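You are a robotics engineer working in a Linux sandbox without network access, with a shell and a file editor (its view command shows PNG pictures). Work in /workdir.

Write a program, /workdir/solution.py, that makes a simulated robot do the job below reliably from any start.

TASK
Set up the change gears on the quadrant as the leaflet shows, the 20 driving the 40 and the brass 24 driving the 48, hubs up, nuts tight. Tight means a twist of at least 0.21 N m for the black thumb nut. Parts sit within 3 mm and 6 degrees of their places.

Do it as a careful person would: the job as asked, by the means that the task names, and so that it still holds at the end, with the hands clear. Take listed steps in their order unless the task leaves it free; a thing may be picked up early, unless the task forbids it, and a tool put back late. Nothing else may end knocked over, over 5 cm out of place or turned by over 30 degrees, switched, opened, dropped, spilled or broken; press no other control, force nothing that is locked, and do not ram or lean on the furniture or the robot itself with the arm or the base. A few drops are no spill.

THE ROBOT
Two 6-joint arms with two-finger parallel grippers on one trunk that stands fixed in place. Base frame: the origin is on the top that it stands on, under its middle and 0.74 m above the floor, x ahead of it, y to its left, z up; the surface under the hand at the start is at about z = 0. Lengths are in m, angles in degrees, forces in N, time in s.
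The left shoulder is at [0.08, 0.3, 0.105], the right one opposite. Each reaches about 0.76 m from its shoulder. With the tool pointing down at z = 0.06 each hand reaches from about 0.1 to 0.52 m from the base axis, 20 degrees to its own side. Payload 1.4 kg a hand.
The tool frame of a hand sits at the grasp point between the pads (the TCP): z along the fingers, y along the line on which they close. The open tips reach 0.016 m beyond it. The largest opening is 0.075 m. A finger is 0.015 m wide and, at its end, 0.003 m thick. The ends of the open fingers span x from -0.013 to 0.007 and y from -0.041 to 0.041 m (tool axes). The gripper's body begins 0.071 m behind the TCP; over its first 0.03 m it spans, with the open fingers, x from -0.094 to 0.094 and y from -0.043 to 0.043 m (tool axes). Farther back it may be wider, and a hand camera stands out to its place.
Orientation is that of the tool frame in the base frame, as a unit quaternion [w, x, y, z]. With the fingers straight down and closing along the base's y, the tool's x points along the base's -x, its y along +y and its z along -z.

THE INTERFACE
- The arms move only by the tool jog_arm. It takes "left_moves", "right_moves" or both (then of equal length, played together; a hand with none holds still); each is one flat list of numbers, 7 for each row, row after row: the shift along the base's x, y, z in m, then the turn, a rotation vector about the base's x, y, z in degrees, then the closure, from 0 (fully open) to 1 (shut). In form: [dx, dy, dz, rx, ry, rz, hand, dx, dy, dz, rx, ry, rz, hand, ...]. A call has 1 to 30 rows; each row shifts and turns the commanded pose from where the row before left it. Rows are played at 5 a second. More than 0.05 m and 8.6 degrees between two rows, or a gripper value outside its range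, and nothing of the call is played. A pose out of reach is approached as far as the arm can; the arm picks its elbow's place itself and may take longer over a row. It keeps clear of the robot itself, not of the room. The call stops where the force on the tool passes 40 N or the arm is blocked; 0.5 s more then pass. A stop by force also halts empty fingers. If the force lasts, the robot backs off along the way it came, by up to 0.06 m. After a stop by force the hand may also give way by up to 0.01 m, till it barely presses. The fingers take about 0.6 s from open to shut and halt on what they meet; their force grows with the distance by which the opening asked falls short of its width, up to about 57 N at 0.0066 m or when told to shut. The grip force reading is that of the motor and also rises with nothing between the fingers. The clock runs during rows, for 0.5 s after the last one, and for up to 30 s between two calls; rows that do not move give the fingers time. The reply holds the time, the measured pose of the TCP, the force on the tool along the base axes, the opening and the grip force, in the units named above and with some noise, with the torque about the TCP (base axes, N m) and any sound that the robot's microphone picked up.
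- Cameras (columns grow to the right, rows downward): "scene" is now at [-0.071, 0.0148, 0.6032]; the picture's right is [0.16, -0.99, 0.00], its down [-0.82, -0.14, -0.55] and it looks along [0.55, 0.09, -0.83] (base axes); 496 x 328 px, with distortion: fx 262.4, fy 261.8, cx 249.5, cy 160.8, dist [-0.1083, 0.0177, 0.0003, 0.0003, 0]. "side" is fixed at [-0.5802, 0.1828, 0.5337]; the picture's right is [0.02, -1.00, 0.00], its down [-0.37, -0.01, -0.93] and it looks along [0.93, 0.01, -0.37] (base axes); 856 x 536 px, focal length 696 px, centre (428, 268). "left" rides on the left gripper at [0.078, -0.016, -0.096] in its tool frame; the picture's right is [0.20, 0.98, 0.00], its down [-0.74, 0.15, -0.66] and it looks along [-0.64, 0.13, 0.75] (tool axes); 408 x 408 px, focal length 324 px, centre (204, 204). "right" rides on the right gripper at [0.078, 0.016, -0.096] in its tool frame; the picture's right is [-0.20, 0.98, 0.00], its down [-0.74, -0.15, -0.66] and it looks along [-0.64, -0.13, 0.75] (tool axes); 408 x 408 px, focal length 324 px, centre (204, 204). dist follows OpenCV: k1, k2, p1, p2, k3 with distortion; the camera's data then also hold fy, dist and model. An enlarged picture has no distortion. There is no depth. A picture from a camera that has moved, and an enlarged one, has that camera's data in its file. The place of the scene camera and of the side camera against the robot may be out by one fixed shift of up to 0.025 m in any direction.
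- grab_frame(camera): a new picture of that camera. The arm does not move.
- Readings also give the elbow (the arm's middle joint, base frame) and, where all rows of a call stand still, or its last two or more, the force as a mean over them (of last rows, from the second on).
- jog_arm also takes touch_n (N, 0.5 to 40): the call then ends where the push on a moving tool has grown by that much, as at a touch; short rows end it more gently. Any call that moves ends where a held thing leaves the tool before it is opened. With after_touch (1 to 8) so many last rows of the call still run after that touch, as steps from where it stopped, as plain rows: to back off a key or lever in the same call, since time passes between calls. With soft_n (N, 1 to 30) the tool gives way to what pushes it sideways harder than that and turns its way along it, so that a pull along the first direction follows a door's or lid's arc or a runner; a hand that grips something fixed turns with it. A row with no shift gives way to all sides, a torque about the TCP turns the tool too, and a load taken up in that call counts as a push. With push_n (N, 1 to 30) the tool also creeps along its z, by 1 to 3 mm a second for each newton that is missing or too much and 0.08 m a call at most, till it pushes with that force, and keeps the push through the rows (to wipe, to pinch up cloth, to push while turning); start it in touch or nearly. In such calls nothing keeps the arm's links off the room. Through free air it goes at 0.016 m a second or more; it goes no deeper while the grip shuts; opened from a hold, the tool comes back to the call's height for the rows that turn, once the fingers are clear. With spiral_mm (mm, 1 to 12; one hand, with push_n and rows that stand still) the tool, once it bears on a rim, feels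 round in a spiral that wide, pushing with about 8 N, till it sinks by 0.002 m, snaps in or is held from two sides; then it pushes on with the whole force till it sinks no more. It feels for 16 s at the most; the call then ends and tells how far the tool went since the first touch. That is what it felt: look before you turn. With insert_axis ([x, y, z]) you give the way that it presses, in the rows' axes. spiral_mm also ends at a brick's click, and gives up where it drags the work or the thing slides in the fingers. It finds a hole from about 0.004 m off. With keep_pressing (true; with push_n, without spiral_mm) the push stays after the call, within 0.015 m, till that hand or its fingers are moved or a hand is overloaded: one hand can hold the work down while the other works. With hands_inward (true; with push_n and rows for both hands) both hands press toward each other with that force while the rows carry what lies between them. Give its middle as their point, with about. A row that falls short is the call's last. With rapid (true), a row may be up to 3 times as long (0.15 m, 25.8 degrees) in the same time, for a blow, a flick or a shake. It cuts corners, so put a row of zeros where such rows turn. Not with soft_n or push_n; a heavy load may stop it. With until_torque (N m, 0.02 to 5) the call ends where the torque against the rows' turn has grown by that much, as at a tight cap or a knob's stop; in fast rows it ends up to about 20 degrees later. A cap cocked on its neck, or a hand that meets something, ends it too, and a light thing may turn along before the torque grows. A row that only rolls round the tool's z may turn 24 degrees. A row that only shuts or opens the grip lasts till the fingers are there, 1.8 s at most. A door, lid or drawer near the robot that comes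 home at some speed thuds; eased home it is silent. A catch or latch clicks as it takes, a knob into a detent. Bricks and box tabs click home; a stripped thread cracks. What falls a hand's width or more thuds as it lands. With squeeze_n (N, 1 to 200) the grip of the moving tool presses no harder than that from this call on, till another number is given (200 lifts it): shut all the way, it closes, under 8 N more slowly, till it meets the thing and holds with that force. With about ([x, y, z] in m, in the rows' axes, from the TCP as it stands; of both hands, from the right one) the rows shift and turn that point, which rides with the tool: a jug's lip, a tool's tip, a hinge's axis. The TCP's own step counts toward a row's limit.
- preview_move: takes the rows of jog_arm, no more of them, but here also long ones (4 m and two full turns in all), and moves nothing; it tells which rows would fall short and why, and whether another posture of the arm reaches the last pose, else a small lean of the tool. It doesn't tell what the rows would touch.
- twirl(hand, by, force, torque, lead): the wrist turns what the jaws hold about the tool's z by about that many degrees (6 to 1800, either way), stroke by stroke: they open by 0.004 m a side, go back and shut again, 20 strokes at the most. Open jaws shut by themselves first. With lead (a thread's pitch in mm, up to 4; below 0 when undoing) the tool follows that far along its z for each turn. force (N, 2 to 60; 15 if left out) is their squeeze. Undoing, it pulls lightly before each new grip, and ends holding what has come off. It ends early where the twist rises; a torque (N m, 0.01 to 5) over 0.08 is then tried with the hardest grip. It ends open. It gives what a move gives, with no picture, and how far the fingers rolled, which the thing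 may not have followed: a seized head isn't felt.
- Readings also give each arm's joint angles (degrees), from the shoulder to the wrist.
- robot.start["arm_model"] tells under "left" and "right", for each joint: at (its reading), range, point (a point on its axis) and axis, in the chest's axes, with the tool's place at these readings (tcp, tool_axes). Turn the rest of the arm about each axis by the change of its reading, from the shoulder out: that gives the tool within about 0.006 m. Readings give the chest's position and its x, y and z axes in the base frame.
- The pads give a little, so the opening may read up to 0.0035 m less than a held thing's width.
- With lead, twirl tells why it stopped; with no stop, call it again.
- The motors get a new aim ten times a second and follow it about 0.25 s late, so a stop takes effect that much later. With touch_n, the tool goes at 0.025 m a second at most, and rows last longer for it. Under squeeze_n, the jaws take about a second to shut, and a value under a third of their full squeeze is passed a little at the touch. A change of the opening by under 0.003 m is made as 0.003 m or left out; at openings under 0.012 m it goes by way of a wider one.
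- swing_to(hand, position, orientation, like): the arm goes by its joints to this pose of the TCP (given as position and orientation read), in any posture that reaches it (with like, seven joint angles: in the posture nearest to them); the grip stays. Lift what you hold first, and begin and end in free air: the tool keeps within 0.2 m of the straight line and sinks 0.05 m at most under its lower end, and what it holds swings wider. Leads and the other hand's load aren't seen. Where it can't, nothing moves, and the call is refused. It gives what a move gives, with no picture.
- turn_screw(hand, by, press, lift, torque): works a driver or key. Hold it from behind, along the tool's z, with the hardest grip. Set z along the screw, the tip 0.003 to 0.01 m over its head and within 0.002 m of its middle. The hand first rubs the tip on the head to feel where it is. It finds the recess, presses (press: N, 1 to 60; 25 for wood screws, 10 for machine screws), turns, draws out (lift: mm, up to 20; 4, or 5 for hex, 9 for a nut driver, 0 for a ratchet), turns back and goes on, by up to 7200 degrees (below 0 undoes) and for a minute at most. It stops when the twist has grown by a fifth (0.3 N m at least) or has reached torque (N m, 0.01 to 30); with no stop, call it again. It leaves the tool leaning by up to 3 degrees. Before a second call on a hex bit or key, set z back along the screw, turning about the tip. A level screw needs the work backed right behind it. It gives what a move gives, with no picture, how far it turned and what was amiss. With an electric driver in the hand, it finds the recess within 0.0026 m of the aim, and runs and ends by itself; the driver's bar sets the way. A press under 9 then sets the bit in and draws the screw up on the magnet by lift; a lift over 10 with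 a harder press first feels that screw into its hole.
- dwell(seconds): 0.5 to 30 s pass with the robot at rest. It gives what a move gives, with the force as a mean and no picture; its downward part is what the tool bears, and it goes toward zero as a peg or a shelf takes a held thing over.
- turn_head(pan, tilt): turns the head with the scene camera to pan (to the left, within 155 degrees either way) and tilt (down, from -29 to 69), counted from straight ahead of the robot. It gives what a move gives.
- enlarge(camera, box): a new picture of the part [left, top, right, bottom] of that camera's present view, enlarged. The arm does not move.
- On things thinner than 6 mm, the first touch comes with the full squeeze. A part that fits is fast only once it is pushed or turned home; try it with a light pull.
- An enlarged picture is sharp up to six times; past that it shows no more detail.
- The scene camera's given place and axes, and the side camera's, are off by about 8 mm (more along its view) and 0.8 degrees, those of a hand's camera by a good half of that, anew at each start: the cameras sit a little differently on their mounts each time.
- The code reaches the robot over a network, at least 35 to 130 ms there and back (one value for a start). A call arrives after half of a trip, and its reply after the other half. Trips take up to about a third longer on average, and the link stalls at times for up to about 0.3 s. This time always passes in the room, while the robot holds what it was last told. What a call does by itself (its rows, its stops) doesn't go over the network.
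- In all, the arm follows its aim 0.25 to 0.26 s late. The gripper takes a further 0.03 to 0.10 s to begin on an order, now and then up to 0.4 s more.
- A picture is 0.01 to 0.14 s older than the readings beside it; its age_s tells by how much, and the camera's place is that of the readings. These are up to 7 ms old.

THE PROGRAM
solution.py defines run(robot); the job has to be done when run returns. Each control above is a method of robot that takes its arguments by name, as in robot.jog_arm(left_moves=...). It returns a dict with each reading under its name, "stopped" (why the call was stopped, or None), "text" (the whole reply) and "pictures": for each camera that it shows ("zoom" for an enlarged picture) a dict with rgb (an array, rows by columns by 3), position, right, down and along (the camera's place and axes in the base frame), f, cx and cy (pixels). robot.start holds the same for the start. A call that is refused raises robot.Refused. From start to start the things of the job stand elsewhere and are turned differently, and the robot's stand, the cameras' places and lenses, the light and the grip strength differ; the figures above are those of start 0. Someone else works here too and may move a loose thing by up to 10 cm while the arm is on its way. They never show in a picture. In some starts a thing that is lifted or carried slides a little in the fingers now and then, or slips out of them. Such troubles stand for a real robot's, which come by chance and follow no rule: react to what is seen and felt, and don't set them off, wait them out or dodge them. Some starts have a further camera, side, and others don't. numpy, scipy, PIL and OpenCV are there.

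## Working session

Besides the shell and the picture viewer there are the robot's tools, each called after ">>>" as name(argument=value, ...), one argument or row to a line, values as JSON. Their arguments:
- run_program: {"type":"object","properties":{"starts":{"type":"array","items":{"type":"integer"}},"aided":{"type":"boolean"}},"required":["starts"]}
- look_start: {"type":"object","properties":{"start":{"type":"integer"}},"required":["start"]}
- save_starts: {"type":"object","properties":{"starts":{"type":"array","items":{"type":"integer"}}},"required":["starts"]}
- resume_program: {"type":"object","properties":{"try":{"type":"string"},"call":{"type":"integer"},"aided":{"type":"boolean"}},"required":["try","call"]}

Start 0 reads:
time_s: 0.0
left_position: [0.3939, 0.2971, 0.1172]
left_orientation: [-0.019, 0.0, 1.0, -0.002]
left_ft_force: [-0.6, 0.7, 0.1]
left_wrist_torque: [-0.02, -0.01, -0.01]
left_opening: 0.0749
left_finger_force: 0.1
left_joint angles: [0.4, 25.9, 0.0, 74.9, 81.4, 89.8, 0.4]
left_elbow: [0.195, 0.299, 0.3431]
right_position: [0.3054, -0.2967, 0.1245]
right_orientation: [-0.014, 0.0, 1.0, 0.003]
right_ft_force: [0.4, -0.9, 0.9]
right_wrist_torque: [0.01, 0.02, 0.01]
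right_opening: 0.0749
right_finger_force: 0.2
right_joint angles: [0.4, 5.2, 0.0, 99.5, 76.9, 89.7, 0.4]
right_elbow: [0.1041, -0.3, 0.3679]
chest position: [-0.0001, 0.0001, 0.1051]
chest axes: [[1.0, 0.0, 0.0], [0.0, 1.0, 0.0], [0.0, 0.0, 1.0]]
head pan, tilt: [9.5, 56.4]
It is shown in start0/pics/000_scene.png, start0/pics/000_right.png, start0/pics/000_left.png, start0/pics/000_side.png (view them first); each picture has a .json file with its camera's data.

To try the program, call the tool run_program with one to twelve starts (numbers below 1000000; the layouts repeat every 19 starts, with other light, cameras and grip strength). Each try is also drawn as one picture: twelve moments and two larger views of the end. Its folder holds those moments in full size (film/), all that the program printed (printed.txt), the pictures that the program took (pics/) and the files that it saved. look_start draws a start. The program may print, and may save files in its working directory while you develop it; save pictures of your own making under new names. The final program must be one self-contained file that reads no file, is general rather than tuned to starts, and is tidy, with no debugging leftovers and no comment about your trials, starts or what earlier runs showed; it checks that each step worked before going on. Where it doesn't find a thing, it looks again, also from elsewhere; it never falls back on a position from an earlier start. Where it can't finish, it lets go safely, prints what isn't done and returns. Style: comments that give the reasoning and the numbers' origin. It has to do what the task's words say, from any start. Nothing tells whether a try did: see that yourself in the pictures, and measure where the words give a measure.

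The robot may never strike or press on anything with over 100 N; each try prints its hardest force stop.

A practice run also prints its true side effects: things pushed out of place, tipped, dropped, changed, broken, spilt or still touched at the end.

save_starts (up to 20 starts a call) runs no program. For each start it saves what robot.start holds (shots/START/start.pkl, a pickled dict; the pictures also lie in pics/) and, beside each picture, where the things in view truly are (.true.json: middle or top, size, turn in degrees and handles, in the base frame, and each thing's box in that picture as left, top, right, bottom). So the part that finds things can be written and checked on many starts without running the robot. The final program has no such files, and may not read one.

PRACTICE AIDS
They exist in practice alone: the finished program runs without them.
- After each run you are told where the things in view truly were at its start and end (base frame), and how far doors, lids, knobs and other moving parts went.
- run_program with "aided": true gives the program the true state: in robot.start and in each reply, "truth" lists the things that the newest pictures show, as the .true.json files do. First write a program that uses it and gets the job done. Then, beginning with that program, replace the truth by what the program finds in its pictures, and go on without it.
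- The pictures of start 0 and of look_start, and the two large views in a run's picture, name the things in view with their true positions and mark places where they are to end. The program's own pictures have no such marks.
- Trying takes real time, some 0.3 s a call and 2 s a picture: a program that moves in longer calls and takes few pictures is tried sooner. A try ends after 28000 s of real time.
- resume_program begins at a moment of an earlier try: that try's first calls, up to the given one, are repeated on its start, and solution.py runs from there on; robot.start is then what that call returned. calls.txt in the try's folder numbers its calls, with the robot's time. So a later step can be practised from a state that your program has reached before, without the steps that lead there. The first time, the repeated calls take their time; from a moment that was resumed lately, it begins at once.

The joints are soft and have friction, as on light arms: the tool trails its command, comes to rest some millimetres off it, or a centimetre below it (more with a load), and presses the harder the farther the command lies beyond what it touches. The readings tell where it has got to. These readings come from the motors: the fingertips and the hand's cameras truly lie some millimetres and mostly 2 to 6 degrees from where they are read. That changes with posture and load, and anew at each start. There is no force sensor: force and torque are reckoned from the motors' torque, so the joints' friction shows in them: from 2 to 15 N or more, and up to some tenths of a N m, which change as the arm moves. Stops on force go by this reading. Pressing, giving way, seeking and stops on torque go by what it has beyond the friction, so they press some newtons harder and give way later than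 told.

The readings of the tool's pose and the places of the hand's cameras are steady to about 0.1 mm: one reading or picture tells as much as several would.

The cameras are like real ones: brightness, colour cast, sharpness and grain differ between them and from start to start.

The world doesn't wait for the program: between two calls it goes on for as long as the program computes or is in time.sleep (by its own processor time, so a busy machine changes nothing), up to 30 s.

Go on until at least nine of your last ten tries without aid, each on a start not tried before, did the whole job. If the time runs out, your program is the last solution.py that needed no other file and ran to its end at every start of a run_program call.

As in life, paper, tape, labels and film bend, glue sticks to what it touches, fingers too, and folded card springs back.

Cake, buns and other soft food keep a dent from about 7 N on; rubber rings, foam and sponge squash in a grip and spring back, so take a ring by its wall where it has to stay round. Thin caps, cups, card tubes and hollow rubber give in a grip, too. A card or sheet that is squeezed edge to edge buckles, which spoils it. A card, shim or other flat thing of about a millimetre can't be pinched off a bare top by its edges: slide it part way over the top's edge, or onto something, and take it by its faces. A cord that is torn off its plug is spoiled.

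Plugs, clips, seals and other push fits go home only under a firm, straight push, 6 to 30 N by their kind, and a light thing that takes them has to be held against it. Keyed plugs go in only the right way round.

```bash
cd /workdir; ls -laR . | head -50; for f in start0/pics/*.json; do echo $f; cat $f; echo; done; nproc; free -g; python3 -V; pip list 2>/dev/null
```

```text
.:
total 16
drwxr-xr-x  4 agent agent 4096 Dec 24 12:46 .
drwxr-xr-x 22 root  root  4096 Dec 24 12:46 ..
drwxr-xr-x  2 agent agent 4096 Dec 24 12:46 pics
drwxr-xr-x  3 agent agent 4096 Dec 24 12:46 start0

./pics:
total 8
drwxr-xr-x 2 agent agent 4096 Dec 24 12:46 .
drwxr-xr-x 4 agent agent 4096 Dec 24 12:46 ..

./start0:
total 12
drwxr-xr-x 3 agent agent 4096 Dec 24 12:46 .
drwxr-xr-x 4 agent agent 4096 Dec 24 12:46 ..
drwxr-xr-x 2 agent agent 4096 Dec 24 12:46 pics

./start0/pics:
total 1284
drwxr-xr-x 2 agent agent   4096 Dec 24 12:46 .
drwxr-xr-x 3 agent agent   4096 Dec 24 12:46 ..
-rw-r--r-- 1 agent agent    196 Jan  1  1970 000_left.json
-rw-r--r-- 1 agent agent 230439 Jan  1  1970 000_left.png
-rw-r--r-- 1 agent agent    201 Jan  1  1970 000_right.json
-rw-r--r-- 1 agent agent 188995 Jan  1  1970 000_right.png
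-rw-r--r-- 1 agent agent    276 Jan  1  1970 000_scene.json
-rw-r--r-- 1 agent agent 245494 Jan  1  1970 000_scene.png
-rw-r--r-- 1 agent agent    196 Jan  1  1970 000_side.json
-rw-r--r-- 1 agent agent 617519 Jan  1  1970 000_side.png
start0/pics/000_left.json
{"position": [0.3203, 0.2801, 0.2172], "right": [-0.203, 0.9792, 0.004], "down": [0.7639, 0.1558, 0.6262], "along": [0.6125, 0.1302, -0.7796], "f": 323.8, "cx": 204.0, "cy": 204.0, "age_s": 0.082}
start0/pics/000_right.json
{"position": [0.2301, -0.2799, 0.2241], "right": [0.2026, 0.9793, -0.0018], "down": [0.7574, -0.1555, 0.6341], "along": [0.6208, -0.1298, -0.7731], "f": 323.8, "cx": 204.0, "cy": 204.0, "age_s": 0.097}
start0/pics/000_scene.json
{"position": [-0.071, 0.0148, 0.6032], "right": [0.1645, -0.9864, 0.0], "down": [-0.8219, -0.1371, -0.5529], "along": [0.5453, 0.0909, -0.8333], "f": 262.4, "cx": 249.5, "cy": 160.8, "fy": 261.8, "dist": [-0.1083, 0.0177, 0.0003, 0.0003, 0], "model": "radial", "age_s": 0.104}
start0/pics/000_side.json
{"position": [-0.5802, 0.1828, 0.5337], "right": [0.0161, -0.9999, 0.0], "down": [-0.3711, -0.006, -0.9286], "along": [0.9284, 0.0149, -0.3712], "f": 695.9, "cx": 428.0, "cy": 268.0, "age_s": 0.1}
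2
               total        used        free      shared  buff/cache   available
Mem:               3           0           3           0           0           3
Swap:              0           0           0
Python 3.13.15
```

View /workdir/start0/pics/000_scene.png

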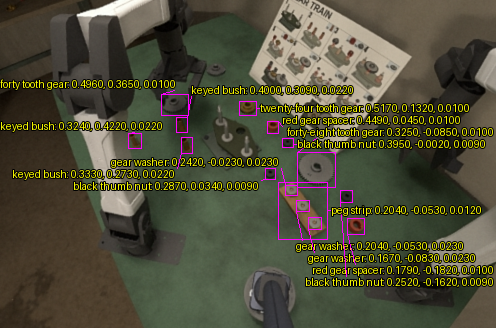

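View /workdir/start0/pics/000_right.png

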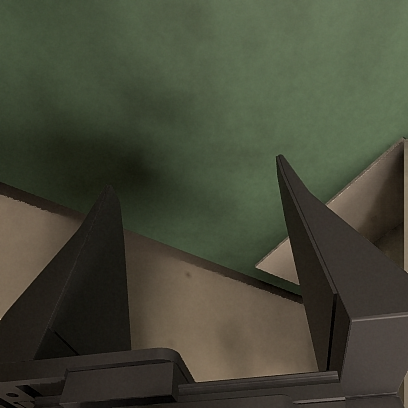

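View /workdir/start0/pics/000_left.png

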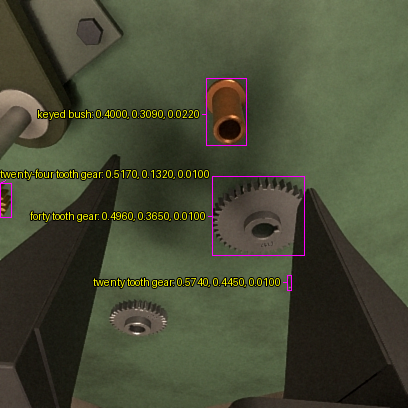

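View /workdir/start0/pics/000_side.png

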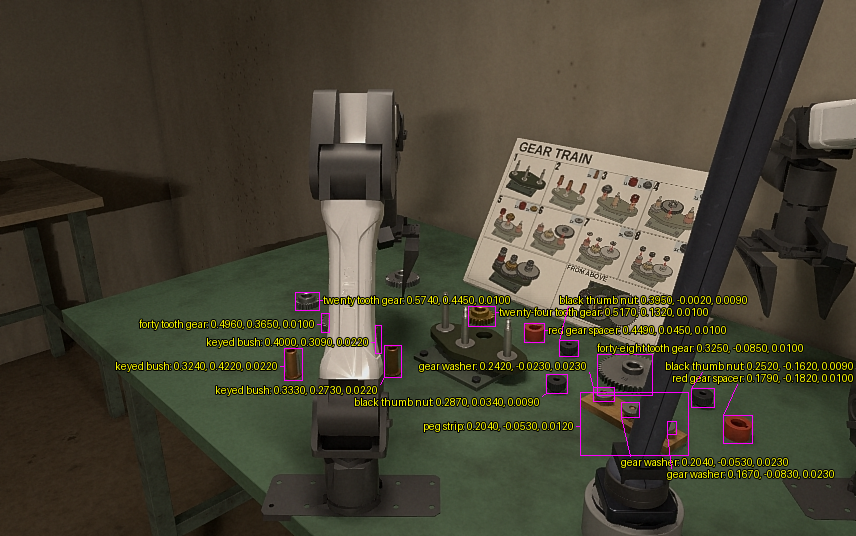

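>>> save_starts(
  starts=[0,1,2,3,4,5,6,7,8,9,10,11,12,13,14,15,16,17,18],
)

```text
shots/0: start.pkl, pics/000_scene.true.json, pics/000_right.true.json, pics/000_left.true.json, pics/000_side.true.json
shots/1: start.pkl, pics/000_scene.true.json, pics/000_right.true.json, pics/000_left.true.json, pics/000_side.true.json
shots/2: start.pkl, pics/000_scene.true.json, pics/000_right.true.json, pics/000_left.true.json, pics/000_side.true.json
shots/3: start.pkl, pics/000_scene.true.json, pics/000_right.true.json, pics/000_left.true.json, pics/000_side.true.json
shots/4: start.pkl, pics/000_scene.true.json, pics/000_right.true.json, pics/000_left.true.json, pics/000_side.true.json
shots/5: start.pkl, pics/000_scene.true.json, pics/000_right.true.json, pics/000_left.true.json, pics/000_side.true.json
shots/6: start.pkl, pics/000_scene.true.json, pics/000_right.true.json, pics/000_left.true.json, pics/000_side.true.json
shots/7: start.pkl, pics/000_scene.true.json, pics/000_right.true.json, pics/000_left.true.json, pics/000_side.true.json
shots/8: start.pkl, pics/000_scene.true.json, pics/000_right.true.json, pics/000_left.true.json, pics/000_side.true.json
shots/9: start.pkl, pics/000_scene.true.json, pics/000_right.true.json, pics/000_left.true.json, pics/000_side.true.json
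shots/10: start.pkl, pics/000_scene.true.json, pics/000_right.true.json, pics/000_left.true.json, pics/000_side.true.json
shots/11: start.pkl, pics/000_scene.true.json, pics/000_right.true.json, pics/000_left.true.json, pics/000_side.true.json
shots/12: start.pkl, pics/000_scene.true.json, pics/000_right.true.json, pics/000_left.true.json, pics/000_side.true.json
shots/13: start.pkl, pics/000_scene.true.json, pics/000_right.true.json, pics/000_left.true.json, pics/000_side.true.json
shots/14: start.pkl, pics/000_scene.true.json, pics/000_right.true.json, pics/000_left.true.json, pics/000_side.true.json
shots/15: start.pkl, pics/000_scene.true.json, pics/000_right.true.json, pics/000_left.true.json, pics/000_side.true.json
shots/16: start.pkl, pics/000_scene.true.json, pics/000_right.true.json, pics/000_left.true.json, pics/000_side.true.json
shots/17: start.pkl, pics/000_scene.true.json, pics/000_right.true.json, pics/000_left.true.json, pics/000_side.true.json
shots/18: start.pkl, pics/000_scene.true.json, pics/000_right.true.json, pics/000_left.true.json, pics/000_side.true.json
```

```bash
cd /workdir; python3 -c "
import numpy, scipy, PIL, cv2
print(numpy.__version__, scipy.__version__, PIL.__version__, cv2.__version__)"; python3 -c "import matplotlib" ; python3 -c "import torch"; python3 -c "import sklearn"; python3 -c "import numba"; which gcc g++ cc; ls -R shots | head -40
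```

```text
2.3.5 1.16.1 12.3.0 4.12.0
shots:
0
1
10
11
12
13
14
15
16
17
18
2
3
4
5
6
7
8
9

shots/0:
pics
start.pkl

shots/0/pics:
000_left.json
000_left.png
000_left.true.json
000_right.json
000_right.png
000_right.true.json
000_scene.json
000_scene.png
000_scene.true.json
000_side.json
000_side.png
000_side.true.json

shots/1:Traceback (most recent call last):
  File "<string>", line 1, in <module>
    import matplotlib
ModuleNotFoundError: No module named 'matplotlib'
Traceback (most recent call last):
  File "<string>", line 1, in <module>
    import torch
ModuleNotFoundError: No module named 'torch'
Traceback (most recent call last):
  File "<string>", line 1, in <module>
    import sklearn
ModuleNotFoundError: No module named 'sklearn'
Traceback (most recent call last):
  File "<string>", line 1, in <module>
    import numba
ModuleNotFoundError: No module named 'numba'
which: no gcc in (/usr/local/sbin:/usr/local/bin:/usr/sbin:/usr/bin:/sbin:/bin)
which: no g++ in (/usr/local/sbin:/usr/local/bin:/usr/sbin:/usr/bin:/sbin:/bin)
which: no cc in (/usr/local/sbin:/usr/local/bin:/usr/sbin:/usr/bin:/sbin:/bin)
```

```bash
cd /workdir; cat shots/0/pics/000_scene.true.json; echo; cat shots/0/pics/000_side.true.json; echo; python3 -c "
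import pickle
d=pickle.load(open('shots/0/start.pkl','rb'))
for k,v in d.items():
    if k=='pictures':
        for c,p in v.items(): print(c,{a:(b.shape if hasattr(b,'shape') else b) for a,b in p.items()})
    else: print(k,':',v)
"
```

```text
{"time_s": 0.0, "things": [{"name": "keyed bush", "centre": [0.324, 0.422, 0.022], "size": [0.026, 0.026, 0.044], "yaw": -97.0, "tilt": 0, "foot_top_z": [0.0, 0.044], "box": [128, 133, 141, 148]}, {"name": "gear washer", "centre": [0.242, -0.023, 0.023], "size": [0.028, 0.028, 0.005], "yaw": -142.0, "tilt": 0, "foot_top_z": [0.02, 0.025], "box": [285, 185, 297, 195]}, {"name": "keyed bush", "centre": [0.4, 0.309, 0.022], "size": [0.026, 0.026, 0.044], "yaw": 38.0, "tilt": 0, "foot_top_z": [0.0, 0.044], "box": [176, 117, 187, 132]}, {"name": "gear washer", "centre": [0.204, -0.053, 0.023], "size": [0.028, 0.028, 0.005], "yaw": -142.0, "tilt": 0, "foot_top_z": [0.02, 0.025], "box": [296, 200, 309, 211]}, {"name": "keyed bush", "centre": [0.333, 0.273, 0.022], "size": [0.026, 0.026, 0.044], "yaw": 61.0, "tilt": 0, "foot_top_z": [0.0, 0.044], "box": [181, 137, 192, 153]}, {"name": "gear washer", "centre": [0.167, -0.083, 0.023], "size": [0.028, 0.028, 0.005], "yaw": -142.0, "tilt": 0, "foot_top_z": [0.02, 0.025], "box": [308, 217, 321, 229]}, {"name": "twenty tooth gear", "centre": [0.574, 0.445, 0.01], "size": [0.044, 0.044, 0.02], "yaw": 73.0, "tilt": 0, "foot_top_z": [0.0, 0.02]}, {"name": "forty tooth gear", "centre": [0.496, 0.365, 0.01], "size": [0.084, 0.084, 0.02], "yaw": 119.0, "tilt": 0, "foot_top_z": [0.0, 0.02], "box": [161, 94, 188, 115]}, {"name": "twenty-four tooth gear", "centre": [0.517, 0.132, 0.01], "size": [0.052, 0.052, 0.02], "yaw": 42.0, "tilt": 0, "foot_top_z": [0.0, 0.02], "box": [239, 101, 256, 115]}, {"name":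 "forty-eight tooth gear", "centre": [0.325, -0.085, 0.01], "size": [0.1, 0.1, 0.02], "yaw": -126.0, "tilt": 0, "foot_top_z": [0.0, 0.02], "box": [297, 152, 335, 187]}, {"name": "red gear spacer", "centre": [0.179, -0.182, 0.01], "size": [0.032, 0.032, 0.02], "yaw": -141.0, "tilt": 0, "foot_top_z": [0.0, 0.02], "box": [347, 218, 364, 234]}, {"name": "red gear spacer", "centre": [0.449, 0.045, 0.01], "size": [0.032, 0.032, 0.02], "yaw": -76.0, "tilt": 0, "foot_top_z": [0.0, 0.02], "box": [267, 121, 278, 133]}, {"name": "black thumb nut", "centre": [0.287, 0.034, 0.009], "size": [0.028, 0.028, 0.018], "yaw": 21.0, "tilt": 0, "foot_top_z": [0.0, 0.018], "box": [265, 168, 275, 179]}, {"name": "black thumb nut", "centre": [0.395, -0.002, 0.009], "size": [0.028, 0.028, 0.018], "yaw": -144.0, "tilt": 0, "foot_top_z": [0.0, 0.018], "box": [282, 138, 293, 147]}, {"name": "black thumb nut", "centre": [0.252, -0.162, 0.009], "size": [0.028, 0.028, 0.018], "yaw": 41.0, "tilt": 0, "foot_top_z": [0.0, 0.018], "box": [340, 190, 352, 202]}, {"name": "peg strip", "centre": [0.204, -0.053, 0.012], "size": [0.14, 0.044, 0.024], "yaw": -142.0, "tilt": 0, "foot_top_z": [0.0, 0.024], "box": [278, 182, 327, 239]}]}
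{"time_s": 0.0, "things": [{"name": "keyed bush", "centre": [0.324, 0.422, 0.022], "size": [0.026, 0.026, 0.044], "yaw": -97.0, "tilt": 0, "foot_top_z": [0.0, 0.044], "box": [284, 348, 302, 380]}, {"name": "gear washer", "centre": [0.242, -0.023, 0.023], "size": [0.028, 0.028, 0.005], "yaw": -142.0, "tilt": 0, "foot_top_z": [0.02, 0.025], "box": [593, 387, 614, 401]}, {"name": "keyed bush", "centre": [0.4, 0.309, 0.022], "size": [0.026, 0.026, 0.044], "yaw": 38.0, "tilt": 0, "foot_top_z": [0.0, 0.044], "box": [375, 325, 381, 353]}, {"name": "gear washer", "centre": [0.204, -0.053, 0.023], "size": [0.028, 0.028, 0.005], "yaw": -142.0, "tilt": 0, "foot_top_z": [0.02, 0.025], "box": [621, 402, 639, 417]}, {"name": "keyed bush", "centre": [0.333, 0.273, 0.022], "size": [0.026, 0.026, 0.044], "yaw": 61.0, "tilt": 0, "foot_top_z": [0.0, 0.044], "box": [384, 345, 401, 377]}, {"name": "gear washer", "centre": [0.167, -0.083, 0.023], "size": [0.028, 0.028, 0.005], "yaw": -142.0, "tilt": 0, "foot_top_z": [0.02, 0.025], "box": [667, 421, 676, 434]}, {"name": "twenty tooth gear", "centre": [0.574, 0.445, 0.01], "size": [0.044, 0.044, 0.02], "yaw": 73.0, "tilt": 0, "foot_top_z": [0.0, 0.02], "box": [295, 292, 319, 310]}, {"name": "forty tooth gear", "centre": [0.496, 0.365, 0.01], "size": [0.084, 0.084, 0.02], "yaw": 119.0, "tilt": 0, "foot_top_z": [0.0, 0.02], "box": [321, 313, 329, 332]}, {"name": "twenty-four tooth gear", "centre": [0.517, 0.132, 0.01], "size": [0.052, 0.052, 0.02], "yaw": 42.0, "tilt": 0, "foot_top_z": [0.0, 0.02], "box": [468, 306, 495, 326]}, {"name": "forty-eight tooth gear", "centre": [0.325, -0.085, 0.01], "size": [0.1, 0.1, 0.02], "yaw": -126.0, "tilt": 0, "foot_top_z": [0.0, 0.02], "box": [597, 354, 652, 395]}, {"name": "red gear spacer", "centre": [0.179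, -0.182, 0.01], "size": [0.032, 0.032, 0.02], "yaw": -141.0, "tilt": 0, "foot_top_z": [0.0, 0.02], "box": [723, 415, 752, 443]}, {"name": "red gear spacer", "centre": [0.449, 0.045, 0.01], "size": [0.032, 0.032, 0.02], "yaw": -76.0, "tilt": 0, "foot_top_z": [0.0, 0.02], "box": [524, 323, 544, 342]}, {"name": "black thumb nut", "centre": [0.287, 0.034, 0.009], "size": [0.028, 0.028, 0.018], "yaw": 21.0, "tilt": 0, "foot_top_z": [0.0, 0.018], "box": [546, 374, 567, 393]}, {"name": "black thumb nut", "centre": [0.395, -0.002, 0.009], "size": [0.028, 0.028, 0.018], "yaw": -144.0, "tilt": 0, "foot_top_z": [0.0, 0.018], "box": [559, 340, 578, 356]}, {"name": "black thumb nut", "centre": [0.252, -0.162, 0.009], "size": [0.028, 0.028, 0.018], "yaw": 41.0, "tilt": 0, "foot_top_z": [0.0, 0.018], "box": [691, 388, 714, 407]}, {"name": "peg strip", "centre": [0.204, -0.053, 0.012], "size": [0.14, 0.044, 0.024], "yaw": -142.0, "tilt": 0, "foot_top_z": [0.0, 0.024], "box": [580, 392, 688, 455]}]}
stopped : None
text : time_s: 0.0
left_position: [0.3939, 0.2971, 0.1172]
left_orientation: [-0.019, 0.0, 1.0, -0.002]
left_ft_force: [-0.6, 0.7, 0.1]
left_wrist_torque: [-0.02, -0.01, -0.01]
left_opening: 0.0749
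left_finger_force: 0.1
left_joint angles: [0.4, 25.9, 0.0, 74.9, 81.4, 89.8, 0.4]
left_elbow: [0.195, 0.299, 0.3431]
right_position: [0.3054, -0.2967, 0.1245]
right_orientation: [-0.014, 0.0, 1.0, 0.003]
right_ft_force: [0.4, -0.9, 0.9]
right_wrist_torque: [0.01, 0.02, 0.01]
right_opening: 0.0749
right_finger_force: 0.2
right_joint angles: [0.4, 5.2, 0.0, 99.5, 76.9, 89.7, 0.4]
right_elbow: [0.1041, -0.3, 0.3679]
chest position: [-0.0001, 0.0001, 0.1051]
chest axes: [[1.0, 0.0, 0.0], [0.0, 1.0, 0.0], [0.0, 0.0, 1.0]]
head pan, tilt: [9.5, 56.4]
time_s : 0.0
left_position : [0.3939, 0.2971, 0.1172]
left_orientation : [-0.019, 0.0, 1.0, -0.002]
left_ft_force : [-0.6, 0.7, 0.1]
left_wrist_torque : [-0.02, -0.01, -0.01]
left_opening : 0.0749
left_finger_force : 0.1
left_joint angles : [0.4, 25.9, 0.0, 74.9, 81.4, 89.8, 0.4]
left_elbow : [0.195, 0.299, 0.3431]
right_position : [0.3054, -0.2967, 0.1245]
right_orientation : [-0.014, 0.0, 1.0, 0.003]
right_ft_force : [0.4, -0.9, 0.9]
right_wrist_torque : [0.01, 0.02, 0.01]
right_opening : 0.0749
right_finger_force : 0.2
right_joint angles : [0.4, 5.2, 0.0, 99.5, 76.9, 89.7, 0.4]
right_elbow : [0.1041, -0.3, 0.3679]
chest position : [-0.0001, 0.0001, 0.1051]
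chest axes : [[1.0, 0.0, 0.0], [0.0, 1.0, 0.0], [0.0, 0.0, 1.0]]
head pan, tilt : [9.5, 56.4]
scene {'position': (3,), 'right': (3,), 'down': (3,), 'along': (3,), 'f': 262.4, 'cx': 249.5, 'cy': 160.8, 'fy': 261.8, 'dist': (5,), 'model': 'radial', 'age_s': 0.104, 'rgb': (328, 496, 3)}
right {'position': (3,), 'right': (3,), 'down': (3,), 'along': (3,), 'f': 323.8, 'cx': 204.0, 'cy': 204.0, 'age_s': 0.097, 'rgb': (408, 408, 3)}
left {'position': (3,), 'right': (3,), 'down': (3,), 'along': (3,), 'f': 323.8, 'cx': 204.0, 'cy': 204.0, 'age_s': 0.082, 'rgb': (408, 408, 3)}
side {'position': (3,), 'right': (3,), 'down': (3,), 'along': (3,), 'f': 695.9, 'cx': 428.0, 'cy': 268.0, 'age_s': 0.1, 'rgb': (536, 856, 3)}
arm_model : {'left': {'at': [0.37, 25.88, 0.0, 74.94, 81.39, 89.81, 0.4], 'range': [[-148.0, 173.0], [-88.0, 118.0], [0.0, 0.0], [2.0, 175.0], [-88.0, 88.0], [2.0, 178.0], [-118.0, 118.0]], 'point': [[0.06, 0.3, -0.0409], [0.08, 0.2998, 0.0], [0.08, 0.2998, 0.0], [0.1953, 0.2991, 0.2375], [0.4472, 0.2975, 0.2505], [0.4838, 0.2973, 0.175], [0.4429, 0.2974, 0.1413]], 'axis': [[0.0, 0.0, -1.0], [0.0065, 1.0, 0.0], [0.0, 0.0, 0.0], [0.0065, 1.0, 0.0], [0.0065, 1.0, 0.0], [0.9992, -0.0065, -0.0387], [0.0387, 0.0031, 0.9992]], 'slides': [False, False, False, False, False, False, False], 'tcp': [0.3939, 0.297, 0.0121], 'tool_axes': [[-0.9993, -0.0005, 0.0387], [-0.0006, 1.0, -0.0031], [-0.0387, -0.0031, -0.9992]]}, 'right': {'at': [0.45, 5.18, 0.0, 99.54, 76.88, 89.69, 0.42], 'range': [[-148.0, 173.0], [-88.0, 118.0], [0.0, 0.0], [2.0, 175.0], [-88.0, 88.0], [2.0, 178.0], [-118.0, 118.0]], 'point': [[0.06, -0.3, -0.0409], [0.08, -0.2998, 0.0], [0.08, -0.2998, 0.0], [0.1038, -0.2996, 0.263], [0.356, -0.2977, 0.2587], [0.3934, -0.2974, 0.1836], [0.353, -0.2975, 0.1495]], 'axis':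 [[0.0, 0.0, 1.0], [-0.0079, 1.0, 0.0], [0.0, 0.0, 0.0], [-0.0079, 1.0, 0.0], [-0.0079, 1.0, 0.0], [-0.9996, -0.0078, 0.028], [-0.0281, 0.0051, -0.9996]], 'slides': [False, False, False, False, False, False, False], 'tcp': [0.3053, -0.2969, 0.0197], 'tool_axes': [[-0.9996, -0.0005, 0.0281], [-0.0004, 1.0, 0.0051], [-0.0281, 0.0051, -0.9996]]}}
```

>>> look_start(
  start=1,
)

```text
time_s: 0.0
left_position: [0.3977, 0.2964, 0.1158]
left_orientation: [-0.011, 0.0, 1.0, -0.003]
left_ft_force: [0.0, -0.4, -0.1]
left_wrist_torque: [0.0, 0.01, -0.05]
left_opening: 0.075
left_finger_force: 0.0
left_joint angles: [0.4, 25.9, 0.0, 75.1, 80.4, 89.7, 0.4]
left_elbow: [0.1948, 0.299, 0.3431]
right_position: [0.2989, -0.2429, 0.124]
right_orientation: [-0.015, 0.0, 1.0, -0.001]
right_ft_force: [-0.3, 0.6, -0.3]
right_wrist_torque: [-0.04, 0.0, 0.02]
right_opening: 0.075
right_finger_force: 0.0
right_joint angles: [11.2, 5.1, 0.0, 99.8, 76.8, 89.8, 11.2]
right_elbow: [0.1021, -0.292, 0.368]
chest position: [-0.0001, 0.0001, 0.1051]
chest axes: [[1.0, 0.0, 0.0], [0.0, 1.0, 0.0], [0.0, 0.0, 1.0]]
head pan, tilt: [17.5, 63.3]
pictures: runs/002_start1/pics/000_scene.png, runs/002_start1/pics/000_right.png, runs/002_start1/pics/000_left.png, runs/002_start1/pics/000_side.png
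```

```bash
cd /workdir; mkdir -p my; cat > mont.py <<'EOF'
import sys, cv2, numpy as np
def mont(files, out, cols, scale=1.0, labels=None):
    ims=[cv2.imread(f) if isinstance(f,str) else f for f in files]
    ims=[cv2.resize(i,None,fx=scale,fy=scale,interpolation=cv2.INTER_CUBIC if scale>1 else cv2.INTER_AREA) for i in ims]
    h=max(i.shape[0] for i in ims); w=max(i.shape[1] for i in ims)
    rows=(len(ims)+cols-1)//cols
    M=np.zeros((rows*h,cols*w,3),np.uint8)
    for k,i in enumerate(ims):
        r,c=divmod(k,cols); M[r*h:r*h+i.shape[0],c*w:c*w+i.shape[1]]=i
        l=labels[k] if labels else (files[k][-28:] if isinstance(files[k],str) else str(k))
        cv2.putText(M,str(l),(c*w+3,r*h+13),0,0.42,(0,255,255),1)
    cv2.imwrite(out,M)
if __name__=='__main__':
    mont(sys.argv[4:],sys.argv[1],int(sys.argv[2]),float(sys.argv[3]))
EOF
python3 mont.py my/m1.png 3 1.2 shots/{0,1,2,3,4,5,6,7,8}/pics/000_scene.png; python3 mont.py my/m2.png 3 1.2 shots/{9,10,11,12,13,14,15,16,17,18}/pics/000_scene.png
python3 - <<'EOF'
import json,glob
for s in range(19):
    t=json.load(open(f'/workdir/shots/{s}/pics/000_scene.true.json'))['things']
    print(s,' '.join(f"{x['name'].replace('keyed ','').replace('gear ','').replace(' tooth gear','').replace('black thumb ','')}({x['centre'][0]:.2f},{x['centre'][1]:.2f})" for x in t))
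EOF
```

```text
0 bush(0.32,0.42) washer(0.24,-0.02) bush(0.40,0.31) washer(0.20,-0.05) bush(0.33,0.27) washer(0.17,-0.08) twenty(0.57,0.45) forty(0.50,0.36) twenty-four(0.52,0.13) forty-eight(0.33,-0.09) red spacer(0.18,-0.18) red spacer(0.45,0.04) nut(0.29,0.03) nut(0.40,-0.00) nut(0.25,-0.16) peg strip(0.20,-0.05)
1 bush(0.46,0.36) washer(0.18,-0.02) bush(0.59,0.20) washer(0.13,-0.04) bush(0.34,0.30) washer(0.09,-0.06) twenty(0.47,0.55) forty(0.50,0.24) twenty-four(0.43,0.05) forty-eight(0.28,-0.11) red spacer(0.36,-0.01) red spacer(0.07,0.07) nut(0.02,-0.15) nut(0.16,-0.22) nut(0.42,0.18) thirty-two(0.65,0.24)
2 bush(0.52,0.07) washer(0.23,0.03) bush(0.28,0.35) washer(0.19,0.00) bush(0.64,0.29) washer(0.15,-0.02) twenty(0.42,0.55) forty(0.72,0.49) twenty-four(0.55,0.22) forty-eight(0.36,-0.04) red spacer(0.32,-0.28) red spacer(0.13,-0.12) nut(0.30,0.23) nut(0.22,0.20) nut(0.22,-0.11) thirty-two(0.72,0.31)
3 bush(0.47,0.50) washer(0.32,0.07) bush(0.46,0.36) washer(0.28,0.04) bush(0.62,0.23) washer(0.25,0.01) twenty(0.28,0.39) forty(0.67,0.46) twenty-four(0.53,0.16) forty-eight(0.34,-0.06) red spacer(0.28,0.17) red spacer(0.25,-0.25) nut(0.33,0.27) nut(0.08,-0.04) nut(0.15,0.17) peg strip(0.28,0.04)
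4 bush(0.47,0.29) washer(0.19,0.04) bush(0.58,0.53) washer(0.15,0.01) bush(0.44,0.51) washer(0.11,-0.02) twenty(0.52,0.34) forty(0.69,0.46) twenty-four(0.58,0.41) forty-eight(0.32,-0.07) red spacer(0.24,0.12) red spacer(0.32,-0.27) nut(0.26,0.19) nut(0.50,0.09) nut(0.24,-0.12) peg strip(0.15,0.01)
5 bush(0.57,0.50) washer(0.20,0.03) bush(0.43,0.38) washer(0.18,-0.01) bush(0.53,0.17) washer(0.16,-0.06) twenty(0.21,0.13) forty(0.58,0.33) twenty-four(0.49,0.06) forty-eight(0.38,-0.03) red spacer(0.22,-0.17) red spacer(0.30,-0.14) nut(0.55,0.24) nut(0.32,0.09) nut(0.23,0.30) peg strip(0.18,-0.01)
6 bush(0.33,0.27) washer(0.25,0.00) bush(0.51,0.29) washer(0.22,-0.03) bush(0.61,0.23) washer(0.19,-0.07) twenty(0.44,0.60) forty(0.23,0.25) twenty-four(0.53,0.09) forty-eight(0.38,-0.02) red spacer(0.34,-0.20) red spacer(0.26,-0.10) nut(0.16,0.03) nut(0.20,0.11) nut(0.29,0.16) peg strip(0.22,-0.03)
7 bush(0.55,0.30) washer(0.22,0.10) bush(0.38,0.32) washer(0.20,0.05) bush(0.46,0.36) washer(0.18,0.01) twenty(0.49,0.11) forty(0.58,0.41) twenty-four(0.36,0.49) forty-eight(0.38,-0.03) red spacer(0.29,0.03) red spacer(0.15,-0.10) nut(0.29,0.25) nut(0.20,-0.26) nut(0.28,-0.18) peg strip(0.20,0.05)
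8 bush(0.35,0.54) washer(0.31,-0.06) bush(0.46,0.32) washer(0.27,-0.07) bush(0.65,0.48) washer(0.22,-0.09) twenty(0.69,0.42) forty(0.33,0.42) twenty-four(0.55,0.22) forty-eight(0.39,0.04) red spacer(0.13,-0.09) red spacer(0.33,-0.14) nut(0.22,0.13) nut(0.17,0.16) nut(0.11,-0.15) peg strip(0.27,-0.07)
9 bush(0.40,0.19) washer(0.13,0.14) bush(0.57,0.51) washer(0.09,0.12) bush(0.42,0.37) washer(0.05,0.09) twenty(0.23,0.20) forty(0.50,0.32) twenty-four(0.36,0.45) forty-eight(0.28,0.02) red spacer(0.10,-0.13) red spacer(0.13,-0.07) nut(0.34,0.36) nut(0.20,0.28) nut(0.18,0.06) leaflet(0.58,0.07)
10 bush(0.54,0.36) washer(0.29,-0.03) bush(0.33,0.30) washer(0.25,-0.05) bush(0.63,0.24) washer(0.21,-0.08) twenty(0.28,0.40) forty(0.70,0.44) twenty-four(0.41,0.44) forty-eight(0.46,0.06) red spacer(0.29,-0.22) red spacer(0.38,-0.09) nut(0.23,0.04) nut(0.10,-0.15) nut(0.14,-0.06) peg strip(0.25,-0.05)
11 bush(0.64,0.40) washer(0.20,0.06) bush(0.20,0.23) washer(0.15,0.03) bush(0.31,0.26) washer(0.11,0.01) twenty(0.54,0.30) forty(0.49,0.10) twenty-four(0.49,0.38) forty-eight(0.31,-0.27) red spacer(0.45,-0.00) red spacer(0.30,0.07) nut(0.22,-0.18) nut(0.31,0.40) nut(0.36,0.03) leaflet(0.64,-0.00)
12 bush(0.52,0.31) washer(0.17,0.11) bush(0.67,0.22) washer(0.15,0.07) bush(0.40,0.39) washer(0.13,0.03) twenty(0.71,0.45) forty(0.24,0.39) twenty-four(0.57,0.22) forty-eight(0.45,0.03) red spacer(0.24,-0.03) red spacer(0.22,-0.10) nut(0.30,0.25) nut(0.15,-0.09) nut(0.30,-0.06) thirty-two(0.72,0.31)
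13 bush(0.54,0.21) washer(0.20,0.10) bush(0.28,0.42) washer(0.17,0.06) bush(0.47,0.47) washer(0.14,0.03) twenty(0.53,0.12) forty(0.69,0.44) twenty-four(0.49,0.33) forty-eight(0.41,0.03) red spacer(0.18,-0.04) red spacer(0.27,-0.13) nut(0.38,-0.17) nut(0.33,-0.06) nut(0.24,0.27) leaflet(0.64,-0.00)
14 bush(0.62,0.34) washer(0.25,0.01) bush(0.35,0.52) washer(0.22,-0.02) bush(0.55,0.35) washer(0.18,-0.06) twenty(0.72,0.47) forty(0.57,0.47) twenty-four(0.56,0.18) forty-eight(0.26,0.25) red spacer(0.34,0.08) red spacer(0.42,-0.03) nut(0.49,0.06) nut(0.35,0.37) nut(0.20,0.17) peg strip(0.22,-0.02)
15 bush(0.48,0.47) washer(0.16,0.10) bush(0.44,0.30) washer(0.14,0.06) bush(0.33,0.55) washer(0.11,0.02) twenty(0.66,0.50) forty(0.54,0.61) twenty-four(0.32,0.38) forty-eight(0.30,-0.03) red spacer(0.23,-0.14) red spacer(0.14,-0.12) nut(0.44,0.11) nut(0.29,0.12) nut(0.28,0.30) thirty-two(0.69,0.35)
16 bush(0.63,0.20) washer(0.23,0.05) bush(0.37,0.49) washer(0.20,0.02) bush(0.31,0.24) washer(0.16,-0.01) twenty(0.43,0.34) forty(0.64,0.46) twenty-four(0.53,0.23) forty-eight(0.48,0.10) red spacer(0.22,-0.17) red spacer(0.28,0.13) nut(0.35,0.02) nut(0.30,0.09) nut(0.34,-0.22) thirty-two(0.72,0.31)
17 bush(0.57,0.41) washer(0.25,-0.01) bush(0.62,0.37) washer(0.21,-0.04) bush(0.35,0.49) washer(0.18,-0.07) twenty(0.44,0.36) forty(0.64,0.24) twenty-four(0.53,0.28) forty-eight(0.26,-0.15) red spacer(0.39,0.02) red spacer(0.09,-0.13) nut(0.34,0.11) nut(0.15,0.06) nut(0.54,0.14) peg strip(0.21,-0.04)
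18 bush(0.41,0.31) washer(0.18,0.08) bush(0.45,0.26) washer(0.15,0.04) washer(0.13,0.00) twenty(0.42,0.50) forty(0.53,0.42) twenty-four(0.27,0.34) forty-eight(0.34,0.02) red spacer(0.13,0.14) red spacer(0.25,-0.08) nut(0.47,0.20) nut(0.12,0.23) nut(0.25,-0.29) thirty-two(0.65,0.31) leaflet(0.52,-0.06)
```

View /workdir/my/m1.png

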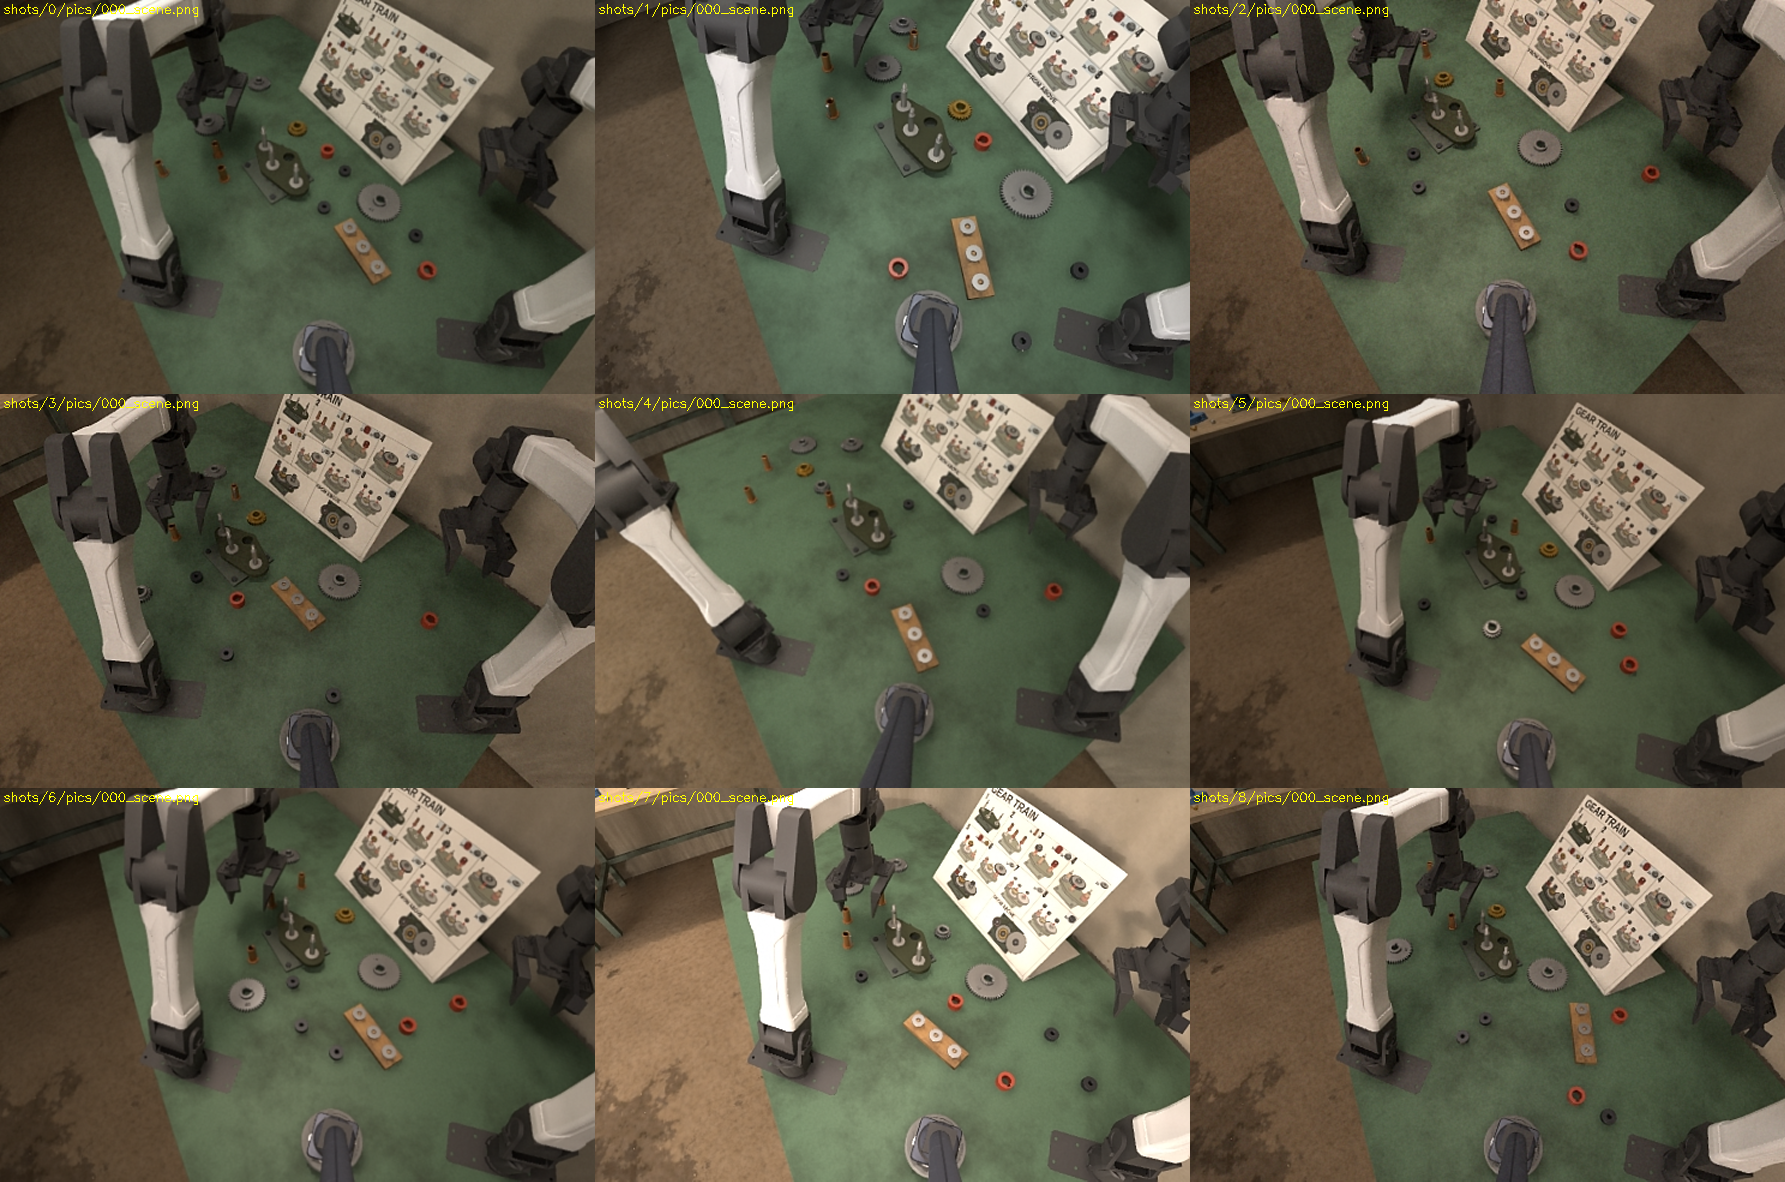

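View /workdir/my/m2.png

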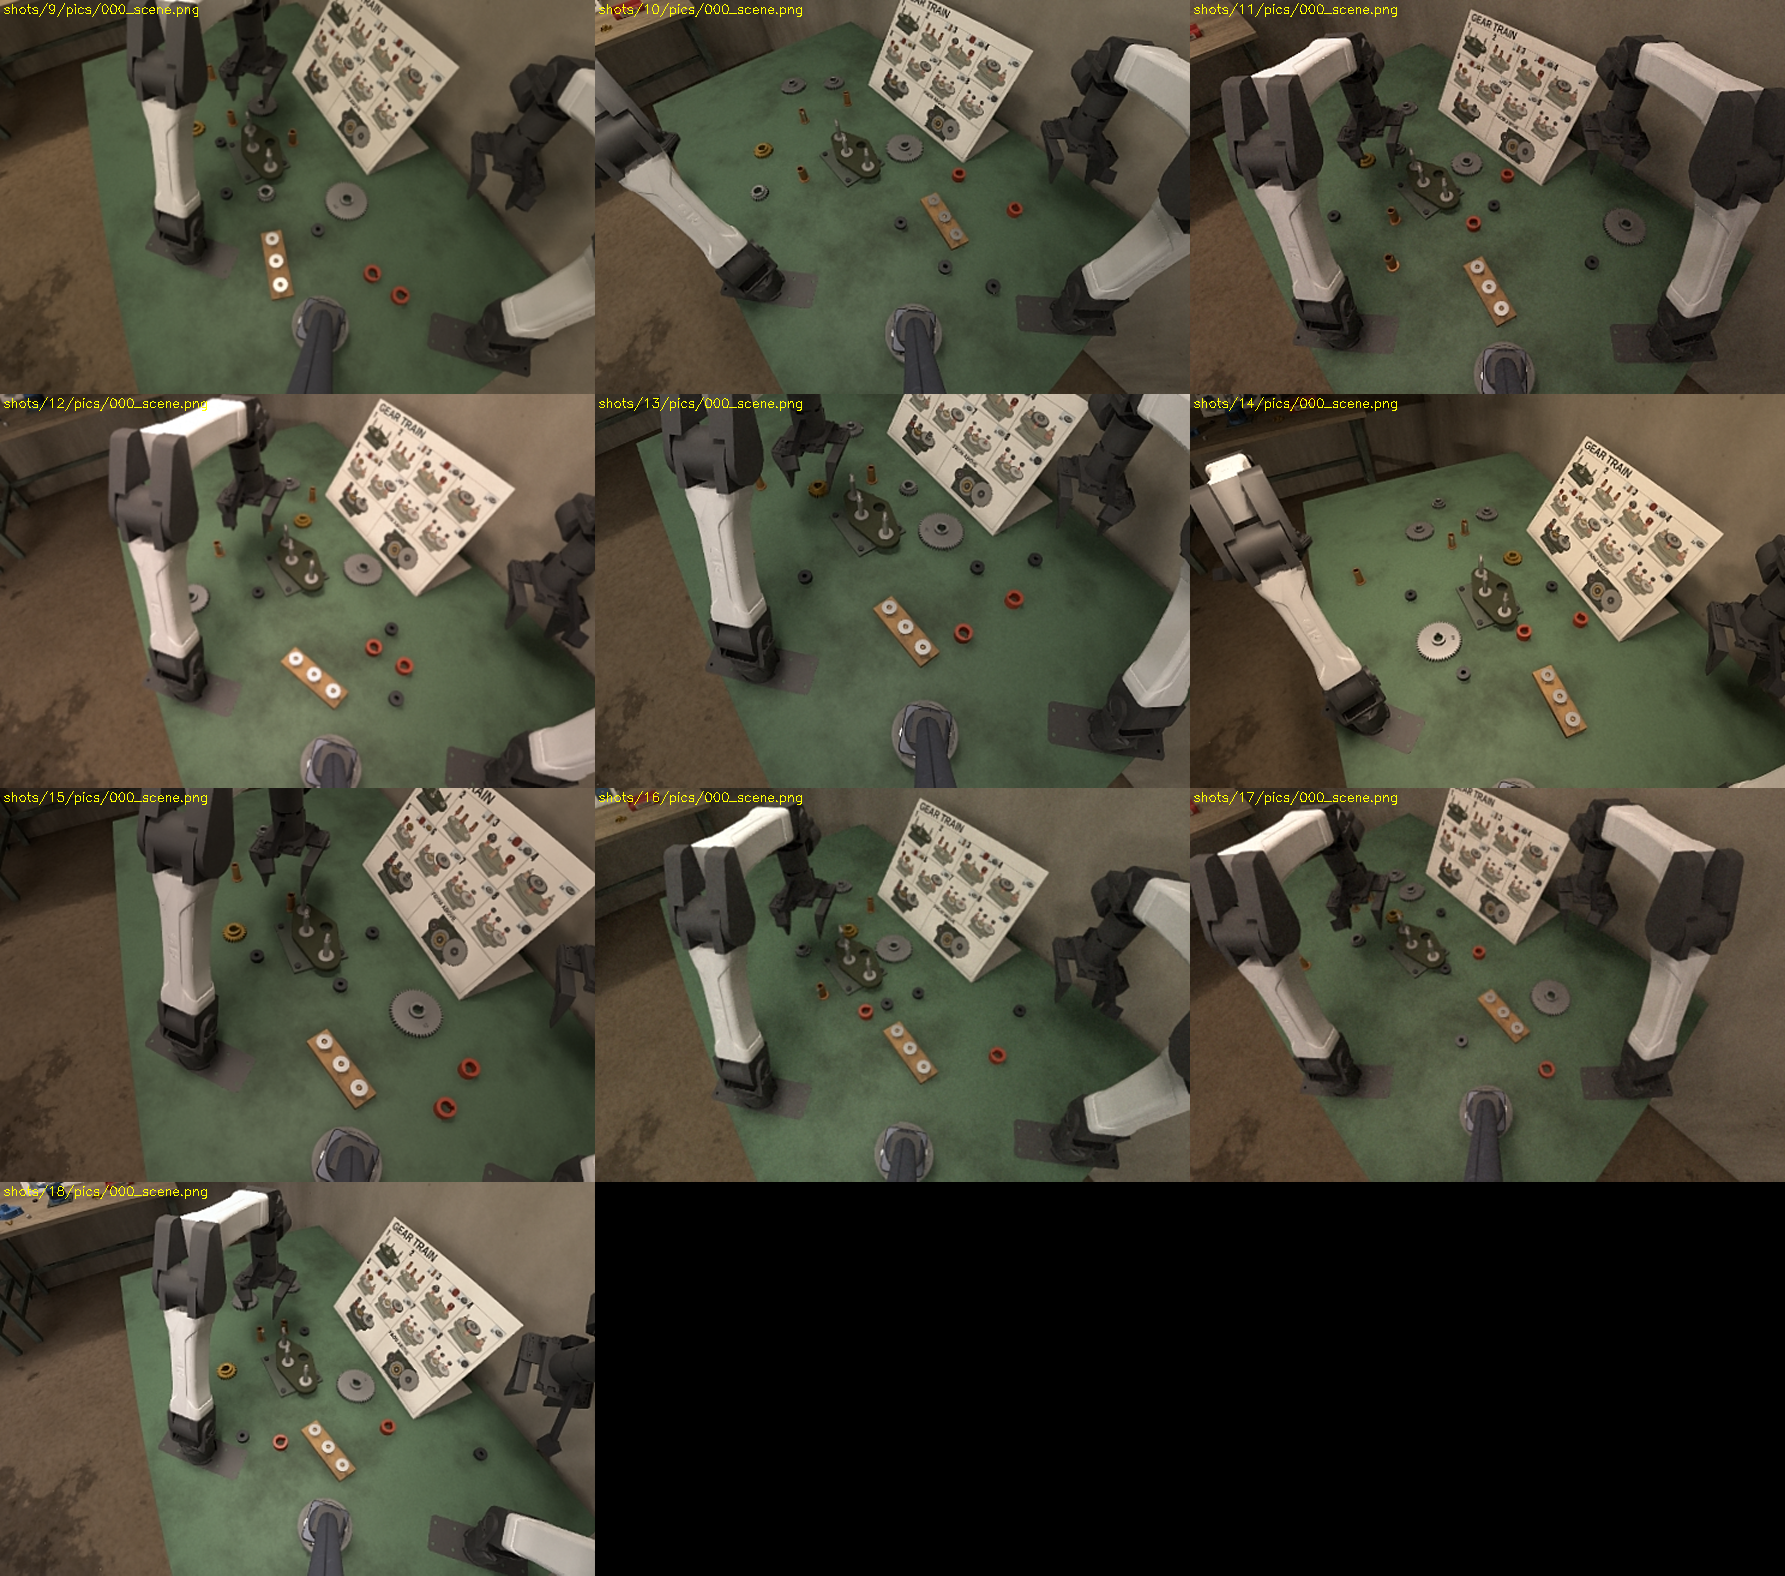

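```bash
cd /workdir; cat > solution.py <<'EOF'
import numpy as np, cv2, json
def run(robot):
    print(robot.start.keys())
    print(robot.start.get('truth'))
    def sv(r,name):
        for c,p in r['pictures'].items():
            cv2.imwrite(f'{name}_{c}.png',p['rgb'][:,:,::-1])
            print(name,c,{a:(b.shape if a=='rgb' else b) for a,b in p.items()})
        print(r['text'])
    r=robot.turn_head(pan=-10,tilt=35); sv(r,'head')
    r=robot.grab_frame(camera='scene'); sv(r,'g')
    r=robot.enlarge(camera='side',box=[460,130,730,340]); sv(r,'z1')
    r=robot.enlarge(camera='side',box=[490,150,610,240]); sv(r,'z2')
    r=robot.enlarge(camera='side',box=[590,160,710,250]); sv(r,'z3')
    r=robot.enlarge(camera='side',box=[470,195,590,300]); sv(r,'z4')
    r=robot.enlarge(camera='side',box=[410,280,540,400]); sv(r,'z5')
    r=robot.enlarge(camera='scene',box=[170,80,350,250]); sv(r,'z6')
    r=robot.enlarge(camera='left',box=[190,60,270,160]); sv(r,'z7')
    r=robot.enlarge(camera='left',box=[205,165,315,265]); sv(r,'z8')
EOF
```

```text
(no output)
```

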